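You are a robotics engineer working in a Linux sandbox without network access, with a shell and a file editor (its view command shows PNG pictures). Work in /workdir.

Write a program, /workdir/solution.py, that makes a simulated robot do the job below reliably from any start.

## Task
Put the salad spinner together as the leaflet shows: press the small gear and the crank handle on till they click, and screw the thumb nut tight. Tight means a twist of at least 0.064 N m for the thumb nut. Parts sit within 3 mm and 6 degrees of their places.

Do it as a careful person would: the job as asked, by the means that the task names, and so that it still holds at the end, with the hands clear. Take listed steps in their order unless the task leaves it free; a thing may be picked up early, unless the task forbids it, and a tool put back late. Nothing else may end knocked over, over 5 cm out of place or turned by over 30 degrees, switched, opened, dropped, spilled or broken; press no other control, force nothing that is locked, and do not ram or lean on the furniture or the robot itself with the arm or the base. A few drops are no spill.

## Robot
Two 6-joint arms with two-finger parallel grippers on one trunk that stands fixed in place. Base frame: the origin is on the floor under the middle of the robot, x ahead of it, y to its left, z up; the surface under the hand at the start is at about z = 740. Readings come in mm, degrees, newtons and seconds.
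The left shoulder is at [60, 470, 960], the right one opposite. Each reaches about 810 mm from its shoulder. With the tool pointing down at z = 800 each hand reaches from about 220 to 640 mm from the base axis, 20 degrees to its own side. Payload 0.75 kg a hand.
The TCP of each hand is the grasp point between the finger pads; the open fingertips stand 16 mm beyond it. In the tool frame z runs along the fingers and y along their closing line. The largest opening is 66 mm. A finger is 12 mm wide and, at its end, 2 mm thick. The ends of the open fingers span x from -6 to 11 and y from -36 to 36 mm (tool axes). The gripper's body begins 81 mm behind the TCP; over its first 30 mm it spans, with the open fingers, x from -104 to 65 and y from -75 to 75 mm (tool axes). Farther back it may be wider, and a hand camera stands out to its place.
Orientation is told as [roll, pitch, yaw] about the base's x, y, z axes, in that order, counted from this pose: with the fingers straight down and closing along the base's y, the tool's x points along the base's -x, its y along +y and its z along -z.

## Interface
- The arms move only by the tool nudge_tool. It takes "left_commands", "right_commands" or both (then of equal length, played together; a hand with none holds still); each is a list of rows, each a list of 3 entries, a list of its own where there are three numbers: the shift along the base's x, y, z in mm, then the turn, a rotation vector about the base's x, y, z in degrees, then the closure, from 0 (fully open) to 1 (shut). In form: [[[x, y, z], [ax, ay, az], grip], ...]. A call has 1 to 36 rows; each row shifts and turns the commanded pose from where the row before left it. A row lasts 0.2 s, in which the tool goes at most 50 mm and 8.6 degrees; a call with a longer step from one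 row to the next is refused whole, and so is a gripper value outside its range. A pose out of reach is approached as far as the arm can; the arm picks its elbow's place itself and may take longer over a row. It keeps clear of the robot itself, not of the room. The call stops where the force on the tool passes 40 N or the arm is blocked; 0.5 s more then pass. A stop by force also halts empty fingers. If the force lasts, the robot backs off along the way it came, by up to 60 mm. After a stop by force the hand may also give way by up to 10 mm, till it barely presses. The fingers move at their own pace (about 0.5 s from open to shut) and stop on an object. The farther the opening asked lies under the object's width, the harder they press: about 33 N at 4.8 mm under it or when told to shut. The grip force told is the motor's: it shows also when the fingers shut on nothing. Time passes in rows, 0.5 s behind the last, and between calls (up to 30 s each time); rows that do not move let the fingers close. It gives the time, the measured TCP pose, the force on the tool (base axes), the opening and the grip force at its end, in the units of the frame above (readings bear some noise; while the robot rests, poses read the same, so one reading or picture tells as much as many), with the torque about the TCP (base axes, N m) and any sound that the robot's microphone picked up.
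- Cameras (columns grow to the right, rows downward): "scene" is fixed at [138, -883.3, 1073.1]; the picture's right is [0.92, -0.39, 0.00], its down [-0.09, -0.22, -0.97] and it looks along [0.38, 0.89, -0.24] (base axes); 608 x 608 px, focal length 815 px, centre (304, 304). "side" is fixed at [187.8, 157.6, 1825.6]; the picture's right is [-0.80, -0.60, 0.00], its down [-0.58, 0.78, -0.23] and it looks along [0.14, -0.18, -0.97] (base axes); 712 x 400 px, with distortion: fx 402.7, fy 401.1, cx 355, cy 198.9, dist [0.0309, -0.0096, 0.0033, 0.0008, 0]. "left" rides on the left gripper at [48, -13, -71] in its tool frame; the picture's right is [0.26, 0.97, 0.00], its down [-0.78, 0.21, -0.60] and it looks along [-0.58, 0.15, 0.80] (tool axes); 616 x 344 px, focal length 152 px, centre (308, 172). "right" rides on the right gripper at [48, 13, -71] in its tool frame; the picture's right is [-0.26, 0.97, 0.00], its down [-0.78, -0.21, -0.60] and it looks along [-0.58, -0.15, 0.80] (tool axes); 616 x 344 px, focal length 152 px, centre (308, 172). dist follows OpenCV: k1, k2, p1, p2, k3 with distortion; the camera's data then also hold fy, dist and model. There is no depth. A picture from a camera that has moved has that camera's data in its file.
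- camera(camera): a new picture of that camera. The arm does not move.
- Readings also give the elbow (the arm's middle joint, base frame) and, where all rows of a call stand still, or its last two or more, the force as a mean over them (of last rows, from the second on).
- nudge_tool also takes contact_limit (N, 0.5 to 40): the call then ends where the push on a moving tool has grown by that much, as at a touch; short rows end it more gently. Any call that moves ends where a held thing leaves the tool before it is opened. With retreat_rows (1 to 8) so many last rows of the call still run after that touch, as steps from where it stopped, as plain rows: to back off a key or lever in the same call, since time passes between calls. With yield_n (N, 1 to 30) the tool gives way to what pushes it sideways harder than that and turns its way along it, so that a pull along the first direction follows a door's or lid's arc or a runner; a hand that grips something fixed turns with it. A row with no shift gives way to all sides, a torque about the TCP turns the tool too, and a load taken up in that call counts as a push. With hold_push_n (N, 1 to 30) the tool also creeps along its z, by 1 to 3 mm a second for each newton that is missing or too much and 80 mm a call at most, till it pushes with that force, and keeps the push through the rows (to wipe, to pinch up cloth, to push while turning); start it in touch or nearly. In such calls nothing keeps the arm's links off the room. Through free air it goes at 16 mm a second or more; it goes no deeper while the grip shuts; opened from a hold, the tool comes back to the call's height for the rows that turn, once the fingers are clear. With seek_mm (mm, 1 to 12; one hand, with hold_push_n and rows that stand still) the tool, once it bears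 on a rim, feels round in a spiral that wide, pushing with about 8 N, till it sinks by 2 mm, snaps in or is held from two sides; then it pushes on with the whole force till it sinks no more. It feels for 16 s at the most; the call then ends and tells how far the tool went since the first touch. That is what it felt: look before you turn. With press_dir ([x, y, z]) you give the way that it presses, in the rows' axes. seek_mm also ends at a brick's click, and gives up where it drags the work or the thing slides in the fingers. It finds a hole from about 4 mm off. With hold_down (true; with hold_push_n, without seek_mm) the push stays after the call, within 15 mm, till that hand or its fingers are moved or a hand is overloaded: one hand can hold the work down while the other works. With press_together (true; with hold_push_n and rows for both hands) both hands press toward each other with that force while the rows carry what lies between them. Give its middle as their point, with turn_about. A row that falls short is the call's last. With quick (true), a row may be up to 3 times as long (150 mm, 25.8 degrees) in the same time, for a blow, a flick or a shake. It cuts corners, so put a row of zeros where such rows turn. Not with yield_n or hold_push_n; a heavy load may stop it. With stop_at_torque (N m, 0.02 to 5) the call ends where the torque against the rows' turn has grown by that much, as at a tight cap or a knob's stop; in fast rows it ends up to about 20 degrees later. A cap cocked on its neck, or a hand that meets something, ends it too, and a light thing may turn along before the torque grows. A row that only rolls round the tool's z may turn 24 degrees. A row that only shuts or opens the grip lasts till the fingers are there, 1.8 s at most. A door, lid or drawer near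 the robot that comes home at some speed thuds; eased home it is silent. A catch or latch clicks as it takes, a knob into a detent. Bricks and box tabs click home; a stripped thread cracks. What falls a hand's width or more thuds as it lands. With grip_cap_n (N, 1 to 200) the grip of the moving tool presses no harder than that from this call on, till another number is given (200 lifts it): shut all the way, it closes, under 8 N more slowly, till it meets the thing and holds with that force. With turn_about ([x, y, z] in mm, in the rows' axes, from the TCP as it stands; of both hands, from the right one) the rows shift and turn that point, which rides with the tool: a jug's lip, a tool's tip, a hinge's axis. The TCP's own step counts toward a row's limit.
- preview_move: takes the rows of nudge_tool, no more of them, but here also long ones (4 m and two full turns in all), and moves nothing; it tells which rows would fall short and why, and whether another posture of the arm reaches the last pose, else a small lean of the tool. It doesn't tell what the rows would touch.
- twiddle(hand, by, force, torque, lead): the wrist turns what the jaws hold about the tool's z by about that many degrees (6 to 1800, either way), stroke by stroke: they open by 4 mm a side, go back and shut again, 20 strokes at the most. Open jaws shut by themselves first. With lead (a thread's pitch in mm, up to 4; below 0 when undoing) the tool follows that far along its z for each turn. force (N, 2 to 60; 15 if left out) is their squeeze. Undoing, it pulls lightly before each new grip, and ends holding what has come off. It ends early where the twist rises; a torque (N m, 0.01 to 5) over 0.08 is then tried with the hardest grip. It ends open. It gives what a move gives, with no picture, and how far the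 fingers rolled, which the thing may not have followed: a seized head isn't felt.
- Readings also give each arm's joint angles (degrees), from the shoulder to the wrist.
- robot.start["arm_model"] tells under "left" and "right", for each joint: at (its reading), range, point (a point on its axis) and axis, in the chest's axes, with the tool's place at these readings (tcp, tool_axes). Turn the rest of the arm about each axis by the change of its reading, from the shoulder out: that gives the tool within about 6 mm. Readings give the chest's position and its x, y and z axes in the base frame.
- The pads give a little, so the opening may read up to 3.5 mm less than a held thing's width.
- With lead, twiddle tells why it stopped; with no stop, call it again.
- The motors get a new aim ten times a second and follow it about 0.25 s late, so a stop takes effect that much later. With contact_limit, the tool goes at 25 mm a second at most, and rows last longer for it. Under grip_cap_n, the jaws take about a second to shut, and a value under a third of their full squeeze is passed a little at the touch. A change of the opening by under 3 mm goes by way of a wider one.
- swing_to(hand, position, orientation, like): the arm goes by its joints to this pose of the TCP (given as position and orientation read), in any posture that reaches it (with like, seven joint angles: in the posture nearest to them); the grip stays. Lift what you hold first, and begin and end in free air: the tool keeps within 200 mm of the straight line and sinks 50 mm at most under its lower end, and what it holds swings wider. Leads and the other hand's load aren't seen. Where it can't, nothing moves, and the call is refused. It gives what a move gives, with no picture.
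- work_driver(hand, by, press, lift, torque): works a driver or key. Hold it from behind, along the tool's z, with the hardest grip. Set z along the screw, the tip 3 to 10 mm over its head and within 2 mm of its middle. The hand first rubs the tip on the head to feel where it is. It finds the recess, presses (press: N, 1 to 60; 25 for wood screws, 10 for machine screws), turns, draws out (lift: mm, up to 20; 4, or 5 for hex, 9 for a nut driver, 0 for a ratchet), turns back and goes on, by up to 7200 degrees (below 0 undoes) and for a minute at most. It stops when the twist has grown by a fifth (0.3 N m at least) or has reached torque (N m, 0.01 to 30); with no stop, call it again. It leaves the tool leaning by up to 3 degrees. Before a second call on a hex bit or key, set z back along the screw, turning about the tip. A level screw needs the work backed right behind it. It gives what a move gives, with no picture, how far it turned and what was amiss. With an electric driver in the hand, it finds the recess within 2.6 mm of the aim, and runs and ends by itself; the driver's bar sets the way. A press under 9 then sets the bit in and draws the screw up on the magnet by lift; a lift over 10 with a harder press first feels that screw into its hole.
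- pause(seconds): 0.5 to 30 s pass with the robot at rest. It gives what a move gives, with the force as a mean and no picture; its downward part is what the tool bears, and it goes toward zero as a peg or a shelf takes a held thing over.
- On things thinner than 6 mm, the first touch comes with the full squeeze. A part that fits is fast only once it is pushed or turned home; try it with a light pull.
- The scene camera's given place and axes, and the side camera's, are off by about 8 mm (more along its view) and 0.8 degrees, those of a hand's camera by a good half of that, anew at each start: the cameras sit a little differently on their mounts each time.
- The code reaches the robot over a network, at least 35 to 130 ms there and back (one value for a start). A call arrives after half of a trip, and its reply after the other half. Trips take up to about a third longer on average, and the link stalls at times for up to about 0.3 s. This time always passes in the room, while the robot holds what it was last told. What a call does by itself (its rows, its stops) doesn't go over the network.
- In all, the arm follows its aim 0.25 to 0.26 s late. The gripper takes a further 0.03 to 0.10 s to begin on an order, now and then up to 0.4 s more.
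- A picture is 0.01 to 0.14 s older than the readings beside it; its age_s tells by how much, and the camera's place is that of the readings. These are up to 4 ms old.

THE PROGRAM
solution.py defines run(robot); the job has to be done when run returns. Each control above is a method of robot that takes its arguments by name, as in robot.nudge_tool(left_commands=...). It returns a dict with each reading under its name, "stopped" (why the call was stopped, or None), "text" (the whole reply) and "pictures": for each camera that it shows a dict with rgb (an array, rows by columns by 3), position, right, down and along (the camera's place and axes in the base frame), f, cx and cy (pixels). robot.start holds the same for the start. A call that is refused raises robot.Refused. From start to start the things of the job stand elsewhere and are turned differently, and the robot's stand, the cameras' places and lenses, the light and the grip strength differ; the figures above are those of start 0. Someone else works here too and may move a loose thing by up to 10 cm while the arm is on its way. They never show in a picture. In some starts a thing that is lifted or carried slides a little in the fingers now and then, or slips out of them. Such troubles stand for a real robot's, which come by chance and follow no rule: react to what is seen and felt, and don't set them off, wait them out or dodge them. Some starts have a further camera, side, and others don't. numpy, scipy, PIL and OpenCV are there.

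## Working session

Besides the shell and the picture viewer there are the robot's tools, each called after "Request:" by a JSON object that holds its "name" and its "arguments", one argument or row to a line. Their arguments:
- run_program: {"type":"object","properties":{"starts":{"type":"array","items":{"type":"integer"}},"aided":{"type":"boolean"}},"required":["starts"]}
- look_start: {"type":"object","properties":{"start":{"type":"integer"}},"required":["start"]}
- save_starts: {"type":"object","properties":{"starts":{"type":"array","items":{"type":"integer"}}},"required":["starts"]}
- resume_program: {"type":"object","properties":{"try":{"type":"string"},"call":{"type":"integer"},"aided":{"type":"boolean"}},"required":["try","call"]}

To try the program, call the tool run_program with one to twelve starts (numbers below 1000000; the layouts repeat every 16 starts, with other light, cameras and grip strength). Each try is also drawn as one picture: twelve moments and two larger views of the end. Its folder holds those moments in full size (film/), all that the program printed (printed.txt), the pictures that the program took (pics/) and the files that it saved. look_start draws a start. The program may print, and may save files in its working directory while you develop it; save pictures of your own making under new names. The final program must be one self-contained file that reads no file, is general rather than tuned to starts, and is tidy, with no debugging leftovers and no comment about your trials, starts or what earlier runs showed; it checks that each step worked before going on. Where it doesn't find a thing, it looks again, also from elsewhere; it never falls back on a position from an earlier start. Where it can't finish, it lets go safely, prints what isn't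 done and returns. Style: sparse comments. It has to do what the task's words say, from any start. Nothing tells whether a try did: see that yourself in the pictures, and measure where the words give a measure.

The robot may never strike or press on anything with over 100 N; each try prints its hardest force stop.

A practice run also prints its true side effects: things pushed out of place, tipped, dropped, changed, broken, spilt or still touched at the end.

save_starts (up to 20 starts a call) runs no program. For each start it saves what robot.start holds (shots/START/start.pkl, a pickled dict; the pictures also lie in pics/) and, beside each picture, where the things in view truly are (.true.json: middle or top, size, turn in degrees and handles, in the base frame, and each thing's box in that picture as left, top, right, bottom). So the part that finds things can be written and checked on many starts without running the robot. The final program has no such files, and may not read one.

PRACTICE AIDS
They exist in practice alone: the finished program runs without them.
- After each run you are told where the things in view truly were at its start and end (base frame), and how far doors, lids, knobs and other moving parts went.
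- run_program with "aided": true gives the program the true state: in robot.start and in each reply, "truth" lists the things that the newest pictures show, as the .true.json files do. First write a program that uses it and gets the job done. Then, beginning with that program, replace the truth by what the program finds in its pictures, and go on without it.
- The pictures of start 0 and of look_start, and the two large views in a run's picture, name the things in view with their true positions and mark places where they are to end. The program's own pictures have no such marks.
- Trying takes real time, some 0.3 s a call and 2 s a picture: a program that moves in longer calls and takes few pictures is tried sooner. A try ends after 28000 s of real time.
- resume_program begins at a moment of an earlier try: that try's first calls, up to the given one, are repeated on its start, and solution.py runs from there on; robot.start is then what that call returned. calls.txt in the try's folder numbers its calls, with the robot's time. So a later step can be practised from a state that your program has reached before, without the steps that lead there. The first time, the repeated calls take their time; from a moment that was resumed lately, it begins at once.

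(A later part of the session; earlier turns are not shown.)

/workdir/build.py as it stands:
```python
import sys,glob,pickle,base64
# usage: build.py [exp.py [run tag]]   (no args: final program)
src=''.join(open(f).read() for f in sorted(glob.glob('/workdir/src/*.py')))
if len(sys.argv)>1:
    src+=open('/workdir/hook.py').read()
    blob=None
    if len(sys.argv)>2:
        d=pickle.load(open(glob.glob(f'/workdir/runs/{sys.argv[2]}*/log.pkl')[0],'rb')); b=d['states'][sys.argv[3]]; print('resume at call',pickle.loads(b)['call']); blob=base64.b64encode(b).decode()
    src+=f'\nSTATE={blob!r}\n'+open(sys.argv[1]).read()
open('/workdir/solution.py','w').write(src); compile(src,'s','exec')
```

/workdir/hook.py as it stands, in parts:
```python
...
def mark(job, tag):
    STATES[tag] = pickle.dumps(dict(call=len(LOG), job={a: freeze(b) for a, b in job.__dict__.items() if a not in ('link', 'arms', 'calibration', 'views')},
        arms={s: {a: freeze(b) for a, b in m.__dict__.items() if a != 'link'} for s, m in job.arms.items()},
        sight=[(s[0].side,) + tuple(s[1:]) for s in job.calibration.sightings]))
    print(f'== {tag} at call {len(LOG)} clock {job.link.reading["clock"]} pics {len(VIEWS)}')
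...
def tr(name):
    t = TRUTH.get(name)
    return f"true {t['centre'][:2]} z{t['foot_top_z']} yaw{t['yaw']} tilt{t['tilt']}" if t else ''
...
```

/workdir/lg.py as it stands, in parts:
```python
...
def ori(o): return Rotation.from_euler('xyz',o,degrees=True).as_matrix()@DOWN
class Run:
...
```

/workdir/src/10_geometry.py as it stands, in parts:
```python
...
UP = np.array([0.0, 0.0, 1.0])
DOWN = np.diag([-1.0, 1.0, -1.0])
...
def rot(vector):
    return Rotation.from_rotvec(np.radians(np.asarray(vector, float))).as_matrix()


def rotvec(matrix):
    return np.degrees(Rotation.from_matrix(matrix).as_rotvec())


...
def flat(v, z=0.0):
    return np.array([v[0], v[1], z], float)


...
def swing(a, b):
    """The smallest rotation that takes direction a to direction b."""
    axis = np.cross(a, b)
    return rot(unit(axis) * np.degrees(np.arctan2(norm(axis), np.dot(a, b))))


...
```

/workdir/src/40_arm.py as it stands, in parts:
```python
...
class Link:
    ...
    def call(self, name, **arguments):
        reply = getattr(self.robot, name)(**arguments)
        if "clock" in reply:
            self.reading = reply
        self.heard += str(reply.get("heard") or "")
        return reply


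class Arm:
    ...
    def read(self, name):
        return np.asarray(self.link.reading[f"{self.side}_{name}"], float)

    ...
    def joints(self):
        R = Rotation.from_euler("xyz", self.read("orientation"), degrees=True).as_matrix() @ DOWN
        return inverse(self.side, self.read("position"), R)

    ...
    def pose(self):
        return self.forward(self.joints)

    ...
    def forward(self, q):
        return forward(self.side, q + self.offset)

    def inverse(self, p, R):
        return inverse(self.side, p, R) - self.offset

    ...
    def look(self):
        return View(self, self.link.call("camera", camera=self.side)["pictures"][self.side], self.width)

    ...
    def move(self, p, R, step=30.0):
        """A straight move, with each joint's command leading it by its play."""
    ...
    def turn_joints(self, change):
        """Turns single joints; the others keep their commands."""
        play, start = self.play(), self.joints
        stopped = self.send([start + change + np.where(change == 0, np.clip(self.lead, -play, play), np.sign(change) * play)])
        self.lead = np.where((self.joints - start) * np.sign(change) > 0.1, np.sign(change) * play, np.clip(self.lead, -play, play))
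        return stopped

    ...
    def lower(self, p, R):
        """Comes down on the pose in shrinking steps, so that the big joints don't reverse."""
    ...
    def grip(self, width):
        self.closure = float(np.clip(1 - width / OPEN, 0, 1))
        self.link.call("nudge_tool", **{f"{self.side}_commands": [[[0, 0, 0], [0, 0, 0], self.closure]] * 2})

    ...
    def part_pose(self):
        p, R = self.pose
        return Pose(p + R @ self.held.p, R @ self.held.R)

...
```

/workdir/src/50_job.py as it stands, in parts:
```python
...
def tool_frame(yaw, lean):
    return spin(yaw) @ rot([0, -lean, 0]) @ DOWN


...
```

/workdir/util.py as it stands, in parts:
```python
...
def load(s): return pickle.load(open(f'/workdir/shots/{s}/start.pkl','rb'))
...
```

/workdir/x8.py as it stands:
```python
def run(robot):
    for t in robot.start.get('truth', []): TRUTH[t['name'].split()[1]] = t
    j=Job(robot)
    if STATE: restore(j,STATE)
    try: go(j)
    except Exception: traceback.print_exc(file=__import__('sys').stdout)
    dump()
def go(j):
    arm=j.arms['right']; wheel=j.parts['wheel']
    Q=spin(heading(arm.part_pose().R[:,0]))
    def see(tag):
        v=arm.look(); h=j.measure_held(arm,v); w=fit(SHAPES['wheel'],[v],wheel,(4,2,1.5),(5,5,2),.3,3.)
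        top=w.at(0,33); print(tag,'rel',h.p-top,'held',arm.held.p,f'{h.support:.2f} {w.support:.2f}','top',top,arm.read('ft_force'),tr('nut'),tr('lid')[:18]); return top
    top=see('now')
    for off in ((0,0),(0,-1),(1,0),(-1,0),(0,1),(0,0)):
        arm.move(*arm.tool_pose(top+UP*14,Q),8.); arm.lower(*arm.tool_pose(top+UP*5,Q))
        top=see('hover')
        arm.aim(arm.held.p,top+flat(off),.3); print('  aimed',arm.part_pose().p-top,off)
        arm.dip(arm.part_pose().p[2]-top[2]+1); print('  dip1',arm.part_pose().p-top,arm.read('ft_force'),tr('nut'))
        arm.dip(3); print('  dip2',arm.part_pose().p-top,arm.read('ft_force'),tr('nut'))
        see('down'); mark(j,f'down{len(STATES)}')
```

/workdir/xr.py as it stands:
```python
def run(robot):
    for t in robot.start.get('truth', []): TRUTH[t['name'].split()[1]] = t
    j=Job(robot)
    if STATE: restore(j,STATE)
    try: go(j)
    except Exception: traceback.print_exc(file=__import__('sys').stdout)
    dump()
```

```bash
cd /workdir && cat runs/019*/printed.txt | cut -c1-220
```

```text
now rel [-1.36  3.84 -0.59] held [ 0.35  0.2  18.49] 0.77 0.53 top [358.18 -40.81 874.51] [-3.2 -6.4 -1.4] true [353.0, -33.0] z[874.0, 888.0] yaw8.0 tilt1 true [384.0, 5.0] 
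hover rel [-2.05 -2.24  6.04] held [ 0.59  0.22 18.04] 0.79 0.49 top [358.37 -40.36 874.21] [1.9 2.9 1.4] true [353.0, -38.0] z[880.0, 894.0] yaw8.0 tilt1 true [384.0, 5.0] 
  aimed [ 0.1  -0.08  3.65] (0, 0)
  dip1 [-0.6  -1.81 -3.21] [-6.5 -8.1  0.1] true [355.0, -37.0] z[871.0, 885.0] yaw9.0 tilt0
  dip2 [-0.5  -1.71 -3.31] [-1.  -1.5  5.5] true [355.0, -37.0] z[871.0, 885.0] yaw9.0 tilt0
down rel [ 1.95 -3.06 -3.82] held [ 0.32 -0.04 18.58] 0.81 0.27 top [356.63 -38.6  874.23] [-1.  -1.5  5.5] true [355.0, -37.0] z[871.0, 885.0] yaw9.0 tilt0 true [384.0, 4.0] 
== down0 at call 15 clock 333.6 pics 3
hover rel [ 1.45 -0.69  5.35] held [ 0.29  0.03 18.57] 0.77 0.17 top [356.46 -39.85 873.76] [ 9.1 11.8 -3.2] true [354.0, -36.0] z[879.0, 894.0] yaw9.0 tilt1 true [384.0, 6.0] 
  aimed [ 0.62 -0.28  5.36] (0, -1)
  dip1 [-0.39 -0.49  0.98] [-0.4 -0.3 -0.9] true [353.0, -36.0] z[875.0, 889.0] yaw9.0 tilt1
  dip2 [-1.13 -1.61 -3.01] [-4.2 -4.9 -0.2] true [352.0, -37.0] z[871.0, 885.0] yaw9.0 tilt0
down rel [-2.43 -1.   -2.13] held [ 0.29  0.15 18.14] 0.65 0.17 top [357.79 -40.03 873.19] [-4.2 -4.9 -0.2] true [352.0, -37.0] z[871.0, 885.0] yaw9.0 tilt0 true [381.0, 4.0] 
== down1 at call 22 clock 339.0 pics 5
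hover rel [ 0.95 -0.9   5.28] held [ 0.37  0.11 18.31] 0.81 0.21 top [355.34 -39.76 872.32] [ 2.6  3.1 -0.8] true [353.0, -36.0] z[877.0, 892.0] yaw9.0 tilt0 true [383.0, 5.0] 
  aimed [1.53 0.31 1.77] (1, 0)
  dip1 [ 1.1  -0.04  1.57] [-1.3 -1.2 -1.6] true [353.0, -35.0] z[873.0, 888.0] yaw9.0 tilt1
  dip2 [ 0.99 -0.04  0.48] [0.6 2.2 1. ] true [353.0, -35.0] z[873.0, 887.0] yaw9.0 tilt1
down rel [-0.36 -0.11 -2.5 ] held [ 0.38  0.1  18.23] 0.70 0.41 top [356.79 -39.32 875.54] [0.6 2.2 1. ] true [353.0, -35.0] z[873.0, 887.0] yaw9.0 tilt1 true [383.0, 6.0] 
== down2 at call 36 clock 350.2 pics 7
hover rel [-1.4  -0.18  2.08] held [ 0.37  0.06 18.29] 0.72 0.25 top [355.5  -39.88 875.74] [0.4 1.1 0.6] true [350.0, -36.0] z[877.0, 892.0] yaw9.0 tilt1 true [380.0, 5.0] 
  aimed [-0.98 -0.28 -1.31] (-1, 0)
  dip1 [-1.79 -1.76 -1.2 ] [ 5.   7.2 -4.9] true [350.0, -37.0] z[874.0, 889.0] yaw9.0 tilt1
  dip2 [-1.96 -1.61 -3.7 ] [2.7 2.2 1.8] true [350.0, -37.0] z[872.0, 886.0] yaw9.0 tilt1
down rel [-0.97  0.22 -2.79] held [ 0.38 -0.06 18.45] 0.77 0.36 top [354.9  -41.5  874.44] [2.7 2.2 1.8] true [350.0, -37.0] z[871.0, 886.0] yaw9.0 tilt1 true [381.0, 3.0] 
== down3 at call 45 clock 357.0 pics 9
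hover rel [0.75 0.17 6.41] held [ 0.29 -0.1  18.59] 0.81 0.20 top [356.15 -39.46 872.91] [0.9 3.1 0.9] true [353.0, -35.0] z[879.0, 894.0] yaw9.0 tilt0 true [384.0, 5.0] 
  aimed [0.35 1.63 4.41] (0, 1)
  dip1 [0.59 2.41 2.3 ] [-1.2 -1.9  2.4] true [353.0, -33.0] z[875.0, 889.0] yaw9.0 tilt1
  dip2 [ 0.4   1.27 -0.09] [-0.3 -1.1  3.5] true [353.0, -34.0] z[872.0, 887.0] yaw9.0 tilt2
down rel [-0.69 -0.4  -2.71] held [ 0.16 -0.02 18.56] 0.77 0.43 top [357.52 -37.21 875.4 ] [-0.3 -1.1  3.5] true [353.0, -34.0] z[872.0, 887.0] yaw9.0 tilt2 true [384.0, 7.0] 
== down4 at call 55 clock 365.1 pics 11
hover rel [-0.09  0.18 -3.67] held [ 0.11 -0.02 18.49] 0.79 0.49 top [356.37 -39.89 877.05] [0.2 1.2 1. ] true [352.0, -35.0] z[873.0, 888.0] yaw9.0 tilt0 true [383.0, 5.0] 
  aimed [-0.86 -0.73 -6.18] (0, 0)
  dip1 [-0.27 -0.17  0.09] [ 7.4 10.4 -3.9] true [352.0, -35.0] z[877.0, 892.0] yaw10.0 tilt1
  dip2 [-1.91 -2.   -3.09] [1.5 1.3 0.5] true [351.0, -37.0] z[874.0, 888.0] yaw10.0 tilt0
down rel [-0.75  0.21 -2.72] held [ 0.14 -0.02 18.6 ] 0.77 0.41 top [355.25 -41.58 876.53] [1.5 1.3 0.5] true [351.0, -37.0] z[874.0, 888.0] yaw10.0 tilt0 true [381.0, 3.0] 
== down5 at call 66 clock 373.6 pics 13
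```

```bash
cd /workdir && cat xr.py - > x8.py <<'E'
def go(j):
    arm=j.arms['right']
    for k in range(6):
        r=j.link.call('twiddle',hand='right',by=300 if k<2 else 720,force=12,torque=0.075,lead=1.25)
        print(r['right_position'],r['right_orientation'],r['right_ft_force'],r['right_torque'],r['right_gripper_width'],r['clock'])
        v=arm.look(); print(arm.pose[0],tr('nut'),tr('wheel'),tr('lid'))
        if r['stopped']: break
E
python3 build.py x8.py 019 'down0'; sed -n '279,283p' runs/019*/calls.txt
```

```text
resume at call 15
279 332.8 s nudge_tool
280 333.6 s nudge_tool
281 333.7 s camera
282 335.2 s nudge_tool
283 336.1 s nudge_tool
```

Request:
{"name": "resume_program", "arguments": {
  "try": "019_start4",
  "call": 281,
  "aided": true
}}

```text
start 4: the program ran to its end; ended at 416 s after 4 calls; force stops 0; side effects: sp nut is still touched; picture: runs/020_start4/film.png
truly, at the start (base frame, mm): spinner bowl middle [420.0, -29.0, 783.0], turned 83.0 degrees; spinner basket middle [429.0, 288.0, 776.0], turned -89.0 degrees; drive disc middle [584.0, 187.0, 766.0], turned -89.0 degrees; spinner lid middle [552.0, -310.0, 771.0], turned -90.0 degrees; crank wheel middle [372.0, -429.0, 762.0], turned 149.0 degrees; small gear middle [306.0, -170.0, 747.0], turned -55.0 degrees; thumb nut middle [422.0, -301.0, 751.0], turned -22.0 degrees; crank handle middle [334.0, -263.0, 759.0], turned -91.0 degrees; black parts tray middle [490.0, -355.0, 746.0], turned -90.0 degrees; grey parts tray middle [505.0, 240.0, 746.0], turned -89.0 degrees; green napkin middle [497.0, -686.0, 758.0]
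truly, at the end (base frame, mm): spinner bowl middle [384.0, 3.0, 783.0], turned 86.0 degrees; spinner basket middle [384.0, 4.0, 781.0], turned -117.0 degrees; drive disc middle [385.0, 3.0, 829.0], turned -117.0 degrees; spinner lid middle [385.0, 2.0, 847.0], turned -129.0 degrees; crank wheel middle [348.0, -45.0, 859.0], turned -129.0 degrees; small gear middle [385.0, 3.0, 848.0], turned 8.0 degrees; thumb nut middle [354.0, -37.0, 876.0], turned -147.0 degrees; crank handle middle [334.0, -263.0, 759.0], turned -91.0 degrees; grey parts tray middle [505.0, 240.0, 746.0], turned -89.0 degrees; black parts tray middle [490.0, -355.0, 746.0], turned -90.0 degrees
   [1] fingers rolled: 300.0
   [1] strokes: 5
[353.0, -34.7, 894.4] [-1.3, 0.0, -59.8] [-4.2, -6.9, -1.2] [0.14, -0.1, 0.05] 61.4 375.2
[357.54 -39.57 893.83] true [354.0, -36.0] z[870.0, 884.0] yaw72.0 tilt0 true [348.0, -44.0] z[841.0, 878.0] yaw-126.0 tilt0 true [385.0, 4.0] z[820.0, 874.0] yaw-128.0 tilt0
   [3] fingers rolled: 223.0
   [3] strokes: 5
   [3] stopped: the arm has no room for the strokes
[353.1, -37.1, 892.4] [-1.3, -1.6, -119.9] [1.8, 3.2, 1.1] [-0.24, 0.02, -0.01] 26.7 416.1
[357.6  -41.98 891.83] true [354.0, -37.0] z[869.0, 883.0] yaw-147.0 tilt0 true [348.0, -45.0] z[841.0, 878.0] yaw-129.0 tilt0 true [385.0, 2.0] z[820.0, 874.0] yaw-129.0 tilt0
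```

```bash
cd /workdir && cat runs/020*/printed.txt | cut -c1-220
```

```text
   [1] fingers rolled: 300.0
   [1] strokes: 5
[353.0, -34.7, 894.4] [-1.3, 0.0, -59.8] [-4.2, -6.9, -1.2] [0.14, -0.1, 0.05] 61.4 375.2
[357.54 -39.57 893.83] true [354.0, -36.0] z[870.0, 884.0] yaw72.0 tilt0 true [348.0, -44.0] z[841.0, 878.0] yaw-126.0 tilt0 true [385.0, 4.0] z[820.0, 874.0] yaw-128.0 tilt0
   [3] fingers rolled: 223.0
   [3] strokes: 5
   [3] stopped: the arm has no room for the strokes
[353.1, -37.1, 892.4] [-1.3, -1.6, -119.9] [1.8, 3.2, 1.1] [-0.24, 0.02, -0.01] 26.7 416.1
[357.6  -41.98 891.83] true [354.0, -37.0] z[869.0, 883.0] yaw-147.0 tilt0 true [348.0, -45.0] z[841.0, 878.0] yaw-129.0 tilt0 true [385.0, 2.0] z[820.0, 874.0] yaw-129.0 tilt0
```

```bash
cd /workdir && cat xr.py - > x8.py <<'E'
def go(j):
    arm=j.arms['right']; q6=arm.joints[5]
    for k in range(6):
        r=j.link.call('twiddle',hand='right',by=1080 if k==0 else 480,force=12,torque=0.075,lead=1.25)
        print({a:b for a,b in r.items() if not a.startswith(('left','right','chest','text','truth','pictures'))})
        print(r['right_position'],r['right_orientation'],r['right_ft_force'],r['right_torque'],r['right_gripper_width'],r['clock'])
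        arm.closure=1-36/66; arm.turn_joints(np.eye(6)[5]*(q6-arm.joints[5]))
        v=arm.look(); print(arm.pose[0],tr('nut'),tr('wheel'),tr('lid')); mark(j,f't{k}')
        if r['stopped']: break
E
python3 build.py x8.py 019 'down0'
```

```text
resume at call 15
```

Request:
{"name": "resume_program", "arguments": {
  "try": "019_start4",
  "call": 281,
  "aided": true
}}

```text
start 4: the program ran to its end; ended at 426 s after 6 calls; force stops 0; side effects: none; picture: runs/021_start4/film.png
truly, at the start (base frame, mm): spinner bowl middle [420.0, -29.0, 783.0], turned 83.0 degrees; spinner basket middle [429.0, 288.0, 776.0], turned -89.0 degrees; drive disc middle [584.0, 187.0, 766.0], turned -89.0 degrees; spinner lid middle [552.0, -310.0, 771.0], turned -90.0 degrees; crank wheel middle [372.0, -429.0, 762.0], turned 149.0 degrees; small gear middle [306.0, -170.0, 747.0], turned -55.0 degrees; thumb nut middle [422.0, -301.0, 751.0], turned -22.0 degrees; crank handle middle [334.0, -263.0, 759.0], turned -91.0 degrees; black parts tray middle [490.0, -355.0, 746.0], turned -90.0 degrees; grey parts tray middle [505.0, 240.0, 746.0], turned -89.0 degrees; green napkin middle [497.0, -686.0, 758.0]
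truly, at the end (base frame, mm): spinner bowl middle [385.0, 3.0, 783.0], turned 85.0 degrees; spinner basket middle [385.0, 3.0, 781.0], turned -118.0 degrees; drive disc middle [386.0, 4.0, 829.0], turned -118.0 degrees; spinner lid middle [386.0, 4.0, 847.0], turned -130.0 degrees; crank wheel middle [347.0, -42.0, 859.0], turned -130.0 degrees; small gear middle [386.0, 4.0, 848.0], turned 7.0 degrees; thumb nut middle [353.0, -35.0, 876.0], turned 123.0 degrees; crank handle middle [334.0, -263.0, 759.0], turned -91.0 degrees; grey parts tray middle [505.0, 240.0, 746.0], turned -89.0 degrees; black parts tray middle [490.0, -355.0, 746.0], turned -90.0 degrees
   [1] fingers rolled: 392.0
   [1] strokes: 7
{'stopped': None, 'clock': 394.5, 'fingers rolled': 392.0, 'strokes': 7}
[353.0, -35.2, 894.7] [-0.6, -1.2, -115.6] [0.2, 1.5, 0.1] [0.06, -0.06, 0.01] 61.5 394.5
[357.77 -41.22 896.83] true [353.0, -37.0] z[869.0, 883.0] yaw-19.0 tilt0 true [347.0, -44.0] z[841.0, 878.0] yaw-127.0 tilt0 true [385.0, 3.0] z[820.0, 874.0] yaw-129.0 tilt0
== t0 at call 3 clock 399.4 pics 1
   [4] fingers rolled: 150.0
   [4] strokes: 2
   [4] stopped: the grip shut on nothing
{'stopped': 'the grip shut on nothing', 'clock': 423.0, 'fingers rolled': 150.0, 'strokes': 2}
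[353.2, -35.8, 900.9] [-6.1, 0.1, -38.9] [3.0, 4.8, 2.8] [-0.06, 0.01, 0.02] 0.0 423.0
[355.89 -40.59 903.43] true [353.0, -35.0] z[869.0, 883.0] yaw123.0 tilt0 true [347.0, -42.0] z[841.0, 878.0] yaw-130.0 tilt0 true [386.0, 4.0] z[820.0, 874.0] yaw-130.0 tilt0
== t1 at call 6 clock 426.1 pics 2
```

```bash
cd /workdir; cat runs/021*/printed.txt | cut -c1-220
```

```text
   [1] fingers rolled: 392.0
   [1] strokes: 7
{'stopped': None, 'clock': 394.5, 'fingers rolled': 392.0, 'strokes': 7}
[353.0, -35.2, 894.7] [-0.6, -1.2, -115.6] [0.2, 1.5, 0.1] [0.06, -0.06, 0.01] 61.5 394.5
[357.77 -41.22 896.83] true [353.0, -37.0] z[869.0, 883.0] yaw-19.0 tilt0 true [347.0, -44.0] z[841.0, 878.0] yaw-127.0 tilt0 true [385.0, 3.0] z[820.0, 874.0] yaw-129.0 tilt0
== t0 at call 3 clock 399.4 pics 1
   [4] fingers rolled: 150.0
   [4] strokes: 2
   [4] stopped: the grip shut on nothing
{'stopped': 'the grip shut on nothing', 'clock': 423.0, 'fingers rolled': 150.0, 'strokes': 2}
[353.2, -35.8, 900.9] [-6.1, 0.1, -38.9] [3.0, 4.8, 2.8] [-0.06, 0.01, 0.02] 0.0 423.0
[355.89 -40.59 903.43] true [353.0, -35.0] z[869.0, 883.0] yaw123.0 tilt0 true [347.0, -42.0] z[841.0, 878.0] yaw-130.0 tilt0 true [386.0, 4.0] z[820.0, 874.0] yaw-130.0 tilt0
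== t1 at call 6 clock 426.1 pics 2
```

```bash
cd /workdir && cat xr.py - > x8.py <<'E'
def go(j):
    arm=j.arms['right']; stud=arm.part_pose().p
    def st(tag,r=None):
        p,R=arm.pose; print(f'{tag:6}',p-flat(stud),'q',arm.joints[1:],'F',arm.read('ft_force'),'T',arm.read('torque')[2],'w',arm.width,arm.read('grasp_force'),tr('nut')[5:],tr('lid')[5:18],tr('lid')[34:],j.link.reading['clock'])
    def roll(angle,step,**k):
        axis=forward(arm.side,arm.joints+arm.lead)[1][:,2]; n=int(abs(angle)/step)+1
        return j.link.call('nudge_tool',right_commands=[[[0,0,0],(axis*angle/n).tolist(),arm.closure]]*n,**k)['stopped']
    st('start')
    for k in range(12):
        s=roll(150-arm.joints[5],20,stop_at_torque=0.08,grip_cap_n=15); st('turn')
        if s: break
        arm.grip(36); roll(-150-arm.joints[5],23); st('back')
        if k==0:
            p,R=arm.pose; arm.lower(flat(stud,870+15.65),R); st('low')
        arm.grip(0); st('grip'); mark(j,f's{k}')
    for i in range(5):
        j.link.call('pause',seconds=.5); st('rest')
    arm.look()
E
python3 build.py x8.py 019 'down0'
```

```text
resume at call 15
```

Request:
{"name": "resume_program", "arguments": {
  "try": "019_start4",
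  "call": 281,
  "aided": true
}}

```text
start 4: the program ran to its end; ended at 354 s after 11 calls; force stops 0; side effects: sp wheel is still touched; sp nut is still touched; picture: runs/022_start4/film.png
truly, at the start (base frame, mm): spinner bowl middle [420.0, -29.0, 783.0], turned 83.0 degrees; spinner basket middle [429.0, 288.0, 776.0], turned -89.0 degrees; drive disc middle [584.0, 187.0, 766.0], turned -89.0 degrees; spinner lid middle [552.0, -310.0, 771.0], turned -90.0 degrees; crank wheel middle [372.0, -429.0, 762.0], turned 149.0 degrees; small gear middle [306.0, -170.0, 747.0], turned -55.0 degrees; thumb nut middle [422.0, -301.0, 751.0], turned -22.0 degrees; crank handle middle [334.0, -263.0, 759.0], turned -91.0 degrees; black parts tray middle [490.0, -355.0, 746.0], turned -90.0 degrees; grey parts tray middle [505.0, 240.0, 746.0], turned -89.0 degrees; green napkin middle [497.0, -686.0, 758.0]
truly, at the end (base frame, mm): spinner bowl middle [391.0, -52.0, 783.0], turned 73.0 degrees; spinner basket middle [391.0, -51.0, 781.0], turned -83.0 degrees; drive disc middle [347.0, -100.0, 854.0], turned -38.0 degrees; spinner lid middle [349.0, -96.0, 868.0], turned 76.0 degrees; crank wheel middle [372.0, -49.0, 867.0], turned -24.0 degrees; small gear middle [349.0, -96.0, 873.0], turned 88.0 degrees; thumb nut middle [365.0, -42.0, 885.0], turned -50.0 degrees; crank handle middle [334.0, -263.0, 759.0], turned -91.0 degrees; grey parts tray middle [505.0, 240.0, 746.0], turned -89.0 degrees; black parts tray middle [490.0, -355.0, 746.0], turned -90.0 degrees; spinner leaflet middle [810.0, -54.0, 873.0], turned -86.0 degrees
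start  [  0.37   0.5  889.12] q [38.48 64.58  0.39 77.55 -2.3 ] F [-0.8 -2.2  5.5] T -0.01 w 25.9 26.6 [355.0, -37.0] z[871.0, 885.0] yaw9.0 tilt0 [384.0, 4.0]  yaw-125.0 tilt0 333.7
turn   [  0.21   0.13 888.2 ] q [ 41.27  59.82  -0.61  82.95 150.09] F [-6.1 -7.5  2. ] T 0.03 w 25.7 16.8 [355.0, -38.0] z[870.0, 884.0] yaw-142.0 tilt0 [384.0, 3.0]  yaw-126.0 tilt0 336.0
back   [ -0.66   0.04 872.78] q [  44.26   57.53   -2.02   84.93 -148.65] F [ 7.6 10.7 -0.5] T 0.02 w 35.9 0.0 [356.0, -38.0] z[870.0, 884.0] yaw-142.0 tilt0 [385.0, 4.0]  yaw-125.0 tilt0 341.1
low    [ -0.66   0.04 872.78] q [  44.26   57.53   -2.02   84.93 -148.65] F [ 7.6 10.7 -0.5] T 0.02 w 35.9 0.0 [356.0, -38.0] z[870.0, 884.0] yaw-142.0 tilt0 [385.0, 4.0]  yaw-125.0 tilt0 341.1
grip   [ -0.57  -0.16 872.98] q [  44.16   57.66   -1.99   84.82 -149.09] F [6.1 8.8 0.2] T -0.01 w 23.4 13.6 [356.0, -37.0] z[870.0, 885.0] yaw-142.0 tilt0 [385.0, 4.0]  yaw-125.0 tilt0 342.9
== s0 at call 4 clock 342.9 pics 0
   [5] stopped in row 15 (right hand): the torque grew by the amount asked; the commanded pose is now the measured one
turn   [  9.84  -5.72 879.79] q [ 46.69  51.85   0.85  90.69 118.88] F [-2.8 -4.7 -0.2] T -0.06 w 23.1 15.2 [365.0, -41.0] z[873.0, 896.0] yaw-50.0 tilt15 [349.0, -96.0 ] yaw76.0 tilt15 348.0
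rest   [ 10.34  -6.02 879.89] q [ 46.7   51.81   0.83  90.72 118.72] F [-3.4 -6.  -1.2] T 0.0 w 22.9 15.4 [365.0, -42.0] z[873.0, 896.0] yaw-50.0 tilt15 [349.0, -96.0 ] yaw76.0 tilt15 349.1
rest   [ 10.34  -5.92 879.89] q [ 46.72  51.76   0.81  90.74 118.64] F [-3.  -5.4 -0.8] T -0.05 w 22.9 14.9 [365.0, -42.0] z[873.0, 896.0] yaw-50.0 tilt15 [349.0, -96.0 ] yaw76.0 tilt15 350.2
rest   [ 10.34  -5.92 879.99] q [ 46.72  51.75   0.81  90.76 118.64] F [-2.8 -5.9 -1.1] T -0.01 w 22.9 14.7 [365.0, -42.0] z[873.0, 896.0] yaw-50.0 tilt15 [349.0, -96.0 ] yaw76.0 tilt15 351.4
rest   [ 10.34  -5.92 879.99] q [ 46.72  51.75   0.81  90.76 118.64] F [-2.5 -5.3 -1.2] T 0.0 w 22.9 15.6 [365.0, -42.0] z[873.0, 896.0] yaw-50.0 tilt15 [349.0, -96.0 ] yaw76.0 tilt15 352.5
rest   [ 10.34  -5.92 879.99] q [ 46.72  51.75   0.81  90.76 118.64] F [-1.9 -5.1 -0.7] T -0.02 w 22.9 14.9 [365.0, -42.0] z[873.0, 896.0] yaw-50.0 tilt15 [349.0, -96.0 ] yaw76.0 tilt15 353.6
```

```bash
cd /workdir; cat runs/022*/printed.txt | cut -c1-220
```

```text
start  [  0.37   0.5  889.12] q [38.48 64.58  0.39 77.55 -2.3 ] F [-0.8 -2.2  5.5] T -0.01 w 25.9 26.6 [355.0, -37.0] z[871.0, 885.0] yaw9.0 tilt0 [384.0, 4.0]  yaw-125.0 tilt0 333.7
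turn   [  0.21   0.13 888.2 ] q [ 41.27  59.82  -0.61  82.95 150.09] F [-6.1 -7.5  2. ] T 0.03 w 25.7 16.8 [355.0, -38.0] z[870.0, 884.0] yaw-142.0 tilt0 [384.0, 3.0]  yaw-126.0 tilt0 336.0
back   [ -0.66   0.04 872.78] q [  44.26   57.53   -2.02   84.93 -148.65] F [ 7.6 10.7 -0.5] T 0.02 w 35.9 0.0 [356.0, -38.0] z[870.0, 884.0] yaw-142.0 tilt0 [385.0, 4.0]  yaw-125.0 tilt0 341.1
low    [ -0.66   0.04 872.78] q [  44.26   57.53   -2.02   84.93 -148.65] F [ 7.6 10.7 -0.5] T 0.02 w 35.9 0.0 [356.0, -38.0] z[870.0, 884.0] yaw-142.0 tilt0 [385.0, 4.0]  yaw-125.0 tilt0 341.1
grip   [ -0.57  -0.16 872.98] q [  44.16   57.66   -1.99   84.82 -149.09] F [6.1 8.8 0.2] T -0.01 w 23.4 13.6 [356.0, -37.0] z[870.0, 885.0] yaw-142.0 tilt0 [385.0, 4.0]  yaw-125.0 tilt0 342.9
== s0 at call 4 clock 342.9 pics 0
   [5] stopped in row 15 (right hand): the torque grew by the amount asked; the commanded pose is now the measured one
turn   [  9.84  -5.72 879.79] q [ 46.69  51.85   0.85  90.69 118.88] F [-2.8 -4.7 -0.2] T -0.06 w 23.1 15.2 [365.0, -41.0] z[873.0, 896.0] yaw-50.0 tilt15 [349.0, -96.0 ] yaw76.0 tilt15 348.0
rest   [ 10.34  -6.02 879.89] q [ 46.7   51.81   0.83  90.72 118.72] F [-3.4 -6.  -1.2] T 0.0 w 22.9 15.4 [365.0, -42.0] z[873.0, 896.0] yaw-50.0 tilt15 [349.0, -96.0 ] yaw76.0 tilt15 349.1
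rest   [ 10.34  -5.92 879.89] q [ 46.72  51.76   0.81  90.74 118.64] F [-3.  -5.4 -0.8] T -0.05 w 22.9 14.9 [365.0, -42.0] z[873.0, 896.0] yaw-50.0 tilt15 [349.0, -96.0 ] yaw76.0 tilt15 350.2
rest   [ 10.34  -5.92 879.99] q [ 46.72  51.75   0.81  90.76 118.64] F [-2.8 -5.9 -1.1] T -0.01 w 22.9 14.7 [365.0, -42.0] z[873.0, 896.0] yaw-50.0 tilt15 [349.0, -96.0 ] yaw76.0 tilt15 351.4
rest   [ 10.34  -5.92 879.99] q [ 46.72  51.75   0.81  90.76 118.64] F [-2.5 -5.3 -1.2] T 0.0 w 22.9 15.6 [365.0, -42.0] z[873.0, 896.0] yaw-50.0 tilt15 [349.0, -96.0 ] yaw76.0 tilt15 352.5
rest   [ 10.34  -5.92 879.99] q [ 46.72  51.75   0.81  90.76 118.64] F [-1.9 -5.1 -0.7] T -0.02 w 22.9 14.9 [365.0, -42.0] z[873.0, 896.0] yaw-50.0 tilt15 [349.0, -96.0 ] yaw76.0 tilt15 353.6
```

```bash
cd /workdir && cat > t20.py <<'E'
from lg import *
from kin import *
E
cat kin.py | head -30; cat > t20.py <<'E'
from lg import *
L=Run('014').log[:148]+Run('015').log[:44]+Run('016').log[:74]+Run('019').log[:15]+Run('022').log
st=load(4); h='right'
p=np.array(st[h+'_position'],float); R=ori(st[h+'_orientation'])
for i,(n,k,r) in enumerate(L):
    if n!='nudge_tool' or h+'_commands' not in k: continue
    for s,w,g in k[h+'_commands']:
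        p=p+s; R=rot(w)@R
    mp=np.array(r[h+'_position']); mR=ori(r[h+'_orientation'])
    if i%6==0 or i>268 or r['stopped']: print(i+1,len(k[h+'_commands']),'cmd-meas',p-mp,rotvec(R@mR.T),'dq',inverse(h,p,R)-inverse(h,mp,mR),mp,r['stopped'] or '')
E
python3 t20.py
```

```text
from base import *
from scipy.optimize import least_squares
def Rx(a): c,s=np.cos(a),np.sin(a); return np.array([[1,0,0],[0,c,-s],[0,s,c]])
def Ry(a): c,s=np.cos(a),np.sin(a); return np.array([[c,0,s],[0,1,0],[-s,0,c]])
def Rz(a): c,s=np.cos(a),np.sin(a); return np.array([[c,-s,0],[s,c,0],[0,0,1]])
def fk(h,q,P=(60,470,960,60,300,300,200)):
    sg=-1 if h=='left' else 1
    q=np.radians(q)
    R=Rz(sg*q[0])@Ry(q[1]); p=np.array([P[0],-sg*P[1],P[2]])+R@[P[3],0,P[4]]; el=p
    R=R@Ry(q[2]-np.pi/2); p=p+R@[P[5],0,0]
    R=R@Rx(sg*q[3])@Ry(q[4])@Rx(sg*q[5]); p=p+R@[P[6],0,0]
    return p,R@np.array([[0,0,1],[0,1,0],[-1,0,0.]]),el
def qs(r,h): return np.delete(np.array(r[h+'_joint angles']),2)
def ik(h,p,R):
    sg=-1 if h=='left' else 1
    w=p-200*R[:,2]-[60,-sg*470,960]
    a=np.arctan2(w[1],w[0]); r=np.hypot(w[0],w[1]); d=np.hypot(r,w[2]); l1=np.hypot(60,300)
    A=np.arccos(np.clip((l1*l1+d*d-9e4)/(2*l1*d),-1,1)); B=np.arccos(np.clip((l1*l1+9e4-d*d)/(2*l1*300),-1,1))
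    e1=np.arctan2(w[2],r)+A; b=np.arctan2(60,300)
    q1=np.pi/2-e1-b; e2=e1-(np.pi-B); q2=-e2-q1+np.pi/2
    M=(Rz(a)@Ry(q1+q2-np.pi/2)).T@R@np.array([[0,0,1],[0,1,0],[-1,0,0.]]).T
    u=Rot.from_matrix(M).as_euler('XYX')
    return np.degrees([sg*a,q1,q2,sg*u[0],u[1],sg*u[2]])
def jac(h,q):
    p,R,_=fk(h,q); J=np.zeros((6,6))
    for j in range(6):
        d=np.zeros(6); d[j]=1e-3; p2,R2,_=fk(h,q+d); J[:3,j]=(p2-p)*1e3; J[3:,j]=rv(R2@R.T)*1e3
    return J
7 7 cmd-meas [ 1.33 -0.17  2.67] [ 0.5  -0.1   0.07] dq [-0.25  0.02 -0.54  0.4   0.21 -0.3 ] [ 502.8 -241.3  997. ] 
19 7 cmd-meas [3.21 0.5  0.36] [-0.35 -0.22  0.19] dq [ 0.12  0.47 -0.84 -0.44  0.27  0.11] [ 482.3 -333.2  891.1] 
31 4 cmd-meas [ 2.14  0.31 -4.3 ] [0.91 0.76 0.02] dq [-0.71  0.6  -0.03  1.85 -0.78 -1.82] [360.8 -98.5 835.6] 
37 3 cmd-meas [ 0.04  2.93 -0.83] [1.03 0.25 0.41] dq [-0.18  0.14  0.06  1.26 -0.93 -1.29] [333.5 -67.3 839.3] 
43 4 cmd-meas [ 1.73  5.2  15.34] [ 2.5  -0.62  0.57] dq [-0.25 -1.71 -0.09  1.36 -0.63 -1.5 ] [327.3 -71.2 864. ] 
127 4 cmd-meas [ 9.63  3.54 20.99] [ 0.2  -3.15 -0.13] dq [ 0.35 -2.1  -0.4  -0.8  -0.65  0.81] [ 552.  -308.4  790.9] 
133 1 cmd-meas [ 2.75 -0.1   1.52] [-0.42 -0.41 -0.49] dq [-0.02  0.5  -1.23 -0.63  0.85  0.54] [381.5   5.2 885. ] 
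139 1 cmd-meas [2.3  1.71 3.85] [ 0.39 -0.52 -0.11] dq [-0.02 -0.05 -0.62 -0.22  0.06  0.14] [382.1   3.9 850.2] 
145 4 cmd-meas [ 1.06  3.36 22.88] [ 1.67 -1.44  0.09] dq [ 0.19 -1.95 -0.61 -0.27  0.37  0.13] [384.2   4.8 883.7] 
151 4 cmd-meas [ 0.21 -1.19 -4.96] [ 0.08  0.68 -0.32] dq [-0.44  0.72  0.02  0.84 -0.43 -0.7 ] [ 301.8 -171.2  805.6] 
157 1 cmd-meas [-1.42 -0.07 -4.13] [-0.25  1.04  0.05] dq [-0.19  0.82 -0.5   1.22  0.45 -1.23] [ 308.2 -168.3  757.8] 
163 2 cmd-meas [-0.22  3.49 19.13] [ 1.29 -1.42 -0.09] dq [ 0.39 -1.48 -0.72 -0.55  0.34  0.53] [388.4  13.1 904.5] 
169 4 cmd-meas [3.05 2.52 4.5 ] [ 0.03 -0.31  0.01] dq [-0.03  0.73 -2.2  -0.24  1.28 -0.01] [378.1   1.1 890.2] 
175 1 cmd-meas [ 0.25  0.96 -0.81] [-0.5  -0.09  0.08] dq [ 0.16  0.63 -1.04 -0.37  0.78  0.14] [380.4   2.9 869.7] 
181 1 cmd-meas [ -7.44  -4.03 -19.53] [-2.69  1.65  0.46] dq [ 0.44  2.05 -0.22 -0.14  1.33  0.02] [382.5   3.9 859.9] 
199 1 cmd-meas [ 6.78 -1.01 -2.48] [ 0.28 -0.07 -0.14] dq [-0.46  1.15 -1.39  0.49  0.14 -0.74] [ 379.8 -435.2  771.7] 
211 2 cmd-meas [ 0.96  1.86 18.95] [ 1.2  -0.9   0.18] dq [ 0.06 -1.02 -1.85 -0.07  1.37 -0.12] [361.2 -33.  915.4] 
217 1 cmd-meas [1.14 0.6  4.03] [-0.07 -0.27  0.01] dq [ 0.03  0.26 -1.28 -0.26  0.92  0.05] [357.7 -28.3 903.5] 
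223 1 cmd-meas [-2.33  0.94 -0.9 ] [-0.87 -0.17  0.18] dq [ 0.48  0.59 -0.86 -0.56  0.9   0.35] [357.9 -31.2 890.2] 
229 1 cmd-meas [-2.2   1.7  -8.74] [-0.72  0.21  0.01] dq [ 0.36  1.22 -0.54 -0.16  0.04  0.38] [356.9 -32.  873.9] 
235 1 cmd-meas [ -4.    -1.51 -14.15] [-1.53  0.95  0.78] dq [ 0.33  1.58 -0.06 -0.16  0.28 -0.43] [357.4 -30.7 866.4] 
241 5 cmd-meas [-0.24  2.3  14.52] [ 0.85 -1.17  0.26] dq [ 0.36 -1.3  -0.59 -0.51  0.54  0.21] [341.3 -51.3 912.4] 
247 2 cmd-meas [ 5.56  3.81 -0.27] [-0.15 -0.81  0.27] dq [ 0.39  0.59 -1.09 -0.73 -0.17  0.66] [ 422.8 -297.8  771.9] 
253 12 cmd-meas [0.4  1.47 4.62] [ 0.05 -0.33  0.14] dq [ 0.15  0.04 -0.96 -0.25  0.7   0.04] [358.8 -24.5 916.2] 
259 1 cmd-meas [-1.2   1.15  0.86] [-0.48 -0.14 -0.08] dq [ 0.33  0.28 -0.66 -0.39  0.7   0.49] [351.5 -35.5 902. ] 
265 1 cmd-meas [0.49 2.19 4.77] [ 0.09 -0.35 -0.17] dq [ 0.18  0.02 -0.97 -0.26  0.68  0.42] [352.8 -31.8 896.5] 
271 1 cmd-meas [1.57 0.76 2.05] [-0.37 -0.25 -0.17] dq [ 0.06  0.38 -1.08 -0.43  0.87  0.32] [354.5 -34.9 898.4] 
272 1 cmd-meas [1.72 1.33 2.55] [-0.18 -0.38 -0.17] dq [ 0.08  0.3  -1.04 -0.43  0.67  0.34] [354.6 -35.1 897.9] 
273 1 cmd-meas [1.5  1.75 3.74] [ 0.02 -0.51 -0.17] dq [ 0.13  0.1  -0.91 -0.42  0.5   0.39] [355.1 -35.1 896.7] 
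274 1 cmd-meas [0.3  2.33 3.75] [ 0.22 -0.23 -0.26] dq [ 0.14  0.05 -0.83 -0.07  0.47  0.41] [355.3 -35.  896.7] 
275 1 cmd-meas [1.07 1.4  3.76] [-0.03 -0.44 -0.11] dq [ 0.14  0.04 -0.81 -0.4   0.54  0.33] [354.  -33.7 896.7] 
276 1 cmd-meas [0.33 0.37 3.65] [-0.37 -0.24 -0.07] dq [ 0.15  0.07 -0.85 -0.42  0.94  0.31] [355.5 -34.8 896.8] 
277 1 cmd-meas [0.01 0.48 3.86] [-0.33 -0.03 -0.27] dq [ 0.11  0.11 -0.95 -0.22  1.1   0.43] [354.5 -34.4 896.6] 
278 1 cmd-meas [0.84 0.71 3.96] [-0.19 -0.34 -0.2 ] dq [ 0.12  0.02 -0.81 -0.4   0.75  0.4 ] [354.5 -35.2 896.5] 
279 1 cmd-meas [0.7  1.27 2.93] [-0.2  -0.42 -0.19] dq [ 0.19  0.12 -0.79 -0.46  0.6   0.48] [354.  -36.7 889.6] 
280 1 cmd-meas [0.33 0.78 0.01] [-0.47 -0.23 -0.29] dq [ 0.19  0.4  -0.72 -0.46  0.58  0.58] [354.1 -36.6 889.5] 
282 8 cmd-meas [0.43 1.28 0.81] [ 1.47 -0.09 -0.77] dq [-0.26 -0.81  1.26  0.78 -1.72  0.36] [354.  -37.1 888.7] 
283 2 cmd-meas [0.83 1.18 0.81] [ 1.46 -0.19 -0.46] dq [-0.26 -0.82  1.28  0.67 -1.78  0.07] [353.6 -37.  888.7] 
284 14 cmd-meas [ 1.33  1.38 16.31] [ 2.64 -2.07  0.26] dq [ 0.08 -3.3   2.71 -0.31 -2.75 -0.02] [353.1 -37.2 873.2] 
285 2 cmd-meas [ 1.23  1.58 16.11] [ 2.55 -2.11 -0.13] dq [ 0.11 -3.2   2.57 -0.35 -2.64  0.41] [353.2 -37.4 873.4] 
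286 15 cmd-meas [-9.27  7.08  9.31] [  0.67  -4.3  -28.76] dq [ 1.   -3.86  5.05  0.72 -4.94 29.79] [363.7 -42.9 880.2] stopped in row 15 (right hand): the torque grew by the amount asked; the commanded pose is now the measured one
```

```bash
cd /workdir && cat xr.py - > x9.py <<'E'
def go(j):
    arm=j.arms['right']; h='right'
    ori=lambda o: Rotation.from_euler('xyz',o,degrees=True).as_matrix()@DOWN
    C=[arm.read('position'),ori(arm.read('orientation'))]
    _c=j.link.call
    def call(n,**k):
        for s,w,g in k.get('right_commands',()): C[0]=C[0]+s; C[1]=rot(w)@C[1]
        return _c(n,**k)
    j.link.call=call
    def st(tag):
        p,R=arm.pose; print(f'{tag:10}',p,'tilt',rotvec(swing(-UP,R[:,2]))[:2],'dq',inverse(h,*C)-arm.joints,'q6',round(arm.joints[5]),'F',arm.read('ft_force'),'T',arm.read('torque'),j.link.reading['clock'])
    def roll(to,step,**k):
        angle=to-arm.joints[5]; axis=C[1][:,2]; n=int(abs(angle)/step)+1
        return j.link.call('nudge_tool',right_commands=[[[0,0,0],(axis*angle/n).tolist(),arm.closure]]*n,**k)['stopped']
    R=tool_frame(55,0); p=np.array([355,-37,900.])
    arm.move(p+40*UP,R); arm.lower(p,R); st('start')
    for step,k in ((8.5,{}),(23,{}),(20,dict(stop_at_torque=.08)),(8.5,dict(stop_at_torque=.08))):
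        print(step,k)
        for to in (150,-150,0,150,0): roll(to,step,**k); st(f'to {to}')
        arm.move(p+25*UP,R); arm.lower(p,R); st('again')
E
python3 build.py x9.py
```

```text
(no output)
```

Request:
{"name": "run_program", "arguments": {
  "starts": [4],
  "aided": true
}}

```text
start 4: the program ran to its end; ended at 78 s after 50 calls; force stops 0; side effects: none; picture: runs/023_start4/film.png
truly, at the start (base frame, mm): spinner bowl middle [420.0, -29.0, 783.0], turned 83.0 degrees; spinner basket middle [429.0, 288.0, 776.0], turned -89.0 degrees; drive disc middle [584.0, 187.0, 766.0], turned -89.0 degrees; spinner lid middle [552.0, -310.0, 771.0], turned -90.0 degrees; crank wheel middle [372.0, -429.0, 762.0], turned 149.0 degrees; small gear middle [306.0, -170.0, 747.0], turned -55.0 degrees; thumb nut middle [422.0, -301.0, 751.0], turned -22.0 degrees; crank handle middle [334.0, -263.0, 759.0], turned -91.0 degrees; black parts tray middle [490.0, -355.0, 746.0], turned -90.0 degrees; grey parts tray middle [505.0, 240.0, 746.0], turned -89.0 degrees; green napkin middle [497.0, -686.0, 758.0]
truly, at the end (base frame, mm): spinner bowl middle [420.0, -29.0, 783.0], turned 83.0 degrees; spinner basket middle [429.0, 288.0, 776.0], turned -89.0 degrees; drive disc middle [584.0, 187.0, 766.0], turned -89.0 degrees; spinner lid middle [552.0, -310.0, 771.0], turned -90.0 degrees; crank wheel middle [372.0, -429.0, 762.0], turned 149.0 degrees; small gear middle [306.0, -170.0, 747.0], turned -55.0 degrees; thumb nut middle [422.0, -301.0, 751.0], turned -22.0 degrees; crank handle middle [334.0, -263.0, 759.0], turned -91.0 degrees; black parts tray middle [490.0, -355.0, 746.0], turned -90.0 degrees; grey parts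 tray middle [505.0, 240.0, 746.0], turned -89.0 degrees; spinner leaflet middle [810.0, -54.0, 873.0], turned -86.0 degrees
can: row 1 (row 1: the arm would meet the other arm; short by 10.0 mm and 1.0 degrees)
again      [387.6 -85.9 938.3] tilt [0.26 0.3 ] dq [  52.13   57.02  -49.47   -2.6    -6.68 -101.96] q6 0 F [-2.6 -2.7 -0.6] T [0.03 0.03 0.  ] 57.3
8.5 {'stop_at_torque': 0.08}
   [40] right hand out of reach, approached as far as the arm can: row 15 (row 15: the arm would meet the other arm; short by 0.0 mm and 6.0 degrees)
to 150     [389.6 -86.  926.9] tilt [-1.14 -2.98] dq [ 50.96  57.1  -51.88   0.9   -3.35 -72.8 ] q6 121 F [7.  8.4 0.2] T [ 0.03  0.06 -0.01] 60.9
   [41] right hand out of reach, approached as far as the arm can: row 16 (row 16: the arm would meet the other arm; short by 1.0 mm and 8.0 degrees)
to -150    [387.  -85.2 937.1] tilt [0.03 0.22] dq [ 51.94  56.84 -49.4   -2.38  -6.7  144.56] q6 -7 F [-4.  -5.9 -1.4] T [ 0.17 -0.11 -0.02] 64.7
to 0       [387.1 -85.1 937.1] tilt [0.05 0.22] dq [ 51.95  56.83 -49.38  -2.39  -6.68 145.13] q6 -1 F [-4.9 -5.7  0.3] T [-0.02 -0.02  0.03] 65.6
   [43] right hand out of reach, approached as far as the arm can: row 16 (row 16: the arm would meet the other arm; short by 0.0 mm and 8.0 degrees)
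to 150     [388.4 -87.  926.4] tilt [-1.41 -3.1 ] dq [  50.82   57.3   -52.33    1.18   -3.26 -190.5 ] q6 126 F [-0.9 -1.2 -3. ] T [ 0.2  -0.06 -0.02] 69.4
to 0       [386.  -85.2 937.4] tilt [0.11 0.3 ] dq [ 51.9   57.01 -49.63  -2.49  -6.62 171.24] q6 -2 F [-4.5 -5.  -0.5] T [-0.03 -0.03  0.  ] 73.1
   [45] right hand out of reach, approached as far as the arm can: row 1 (row 1: the arm would meet the other arm; short by 31.0 mm and 2.0 degrees)
   [46] right hand out of reach, approached as far as the arm can: row 1 (row 1: the arm would meet the other arm; short by 10.0 mm and 1.0 degrees)
   [47] right hand out of reach, approached as far as the arm can: row 1 (row 1: the arm would meet the other arm; short by 10.0 mm and 1.0 degrees)
   [48] right hand out of reach, approached as far as the arm can: row 1 (row 1: the arm would meet the other arm; short by 11.0 mm and 1.0 degrees)
   [49] right hand out of reach, approached as far as the arm can: row 1 (row 1: the arm would meet the other arm; short by 10.0 mm and 1.0 degrees)
   [50] right hand out of reach, approached as far as the arm can: row 1 (row 1: the arm would meet the other arm; short by 10.0 mm and 1.0 degrees)
again      [386.4 -85.2 937.1] tilt [0.11 0.3 ] dq [ 56.    58.37 -49.57  -3.4   -6.65 153.96] q6 -2 F [-1.9 -2.4  0.2] T [-0.1   0.05  0.  ] 78.1
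```

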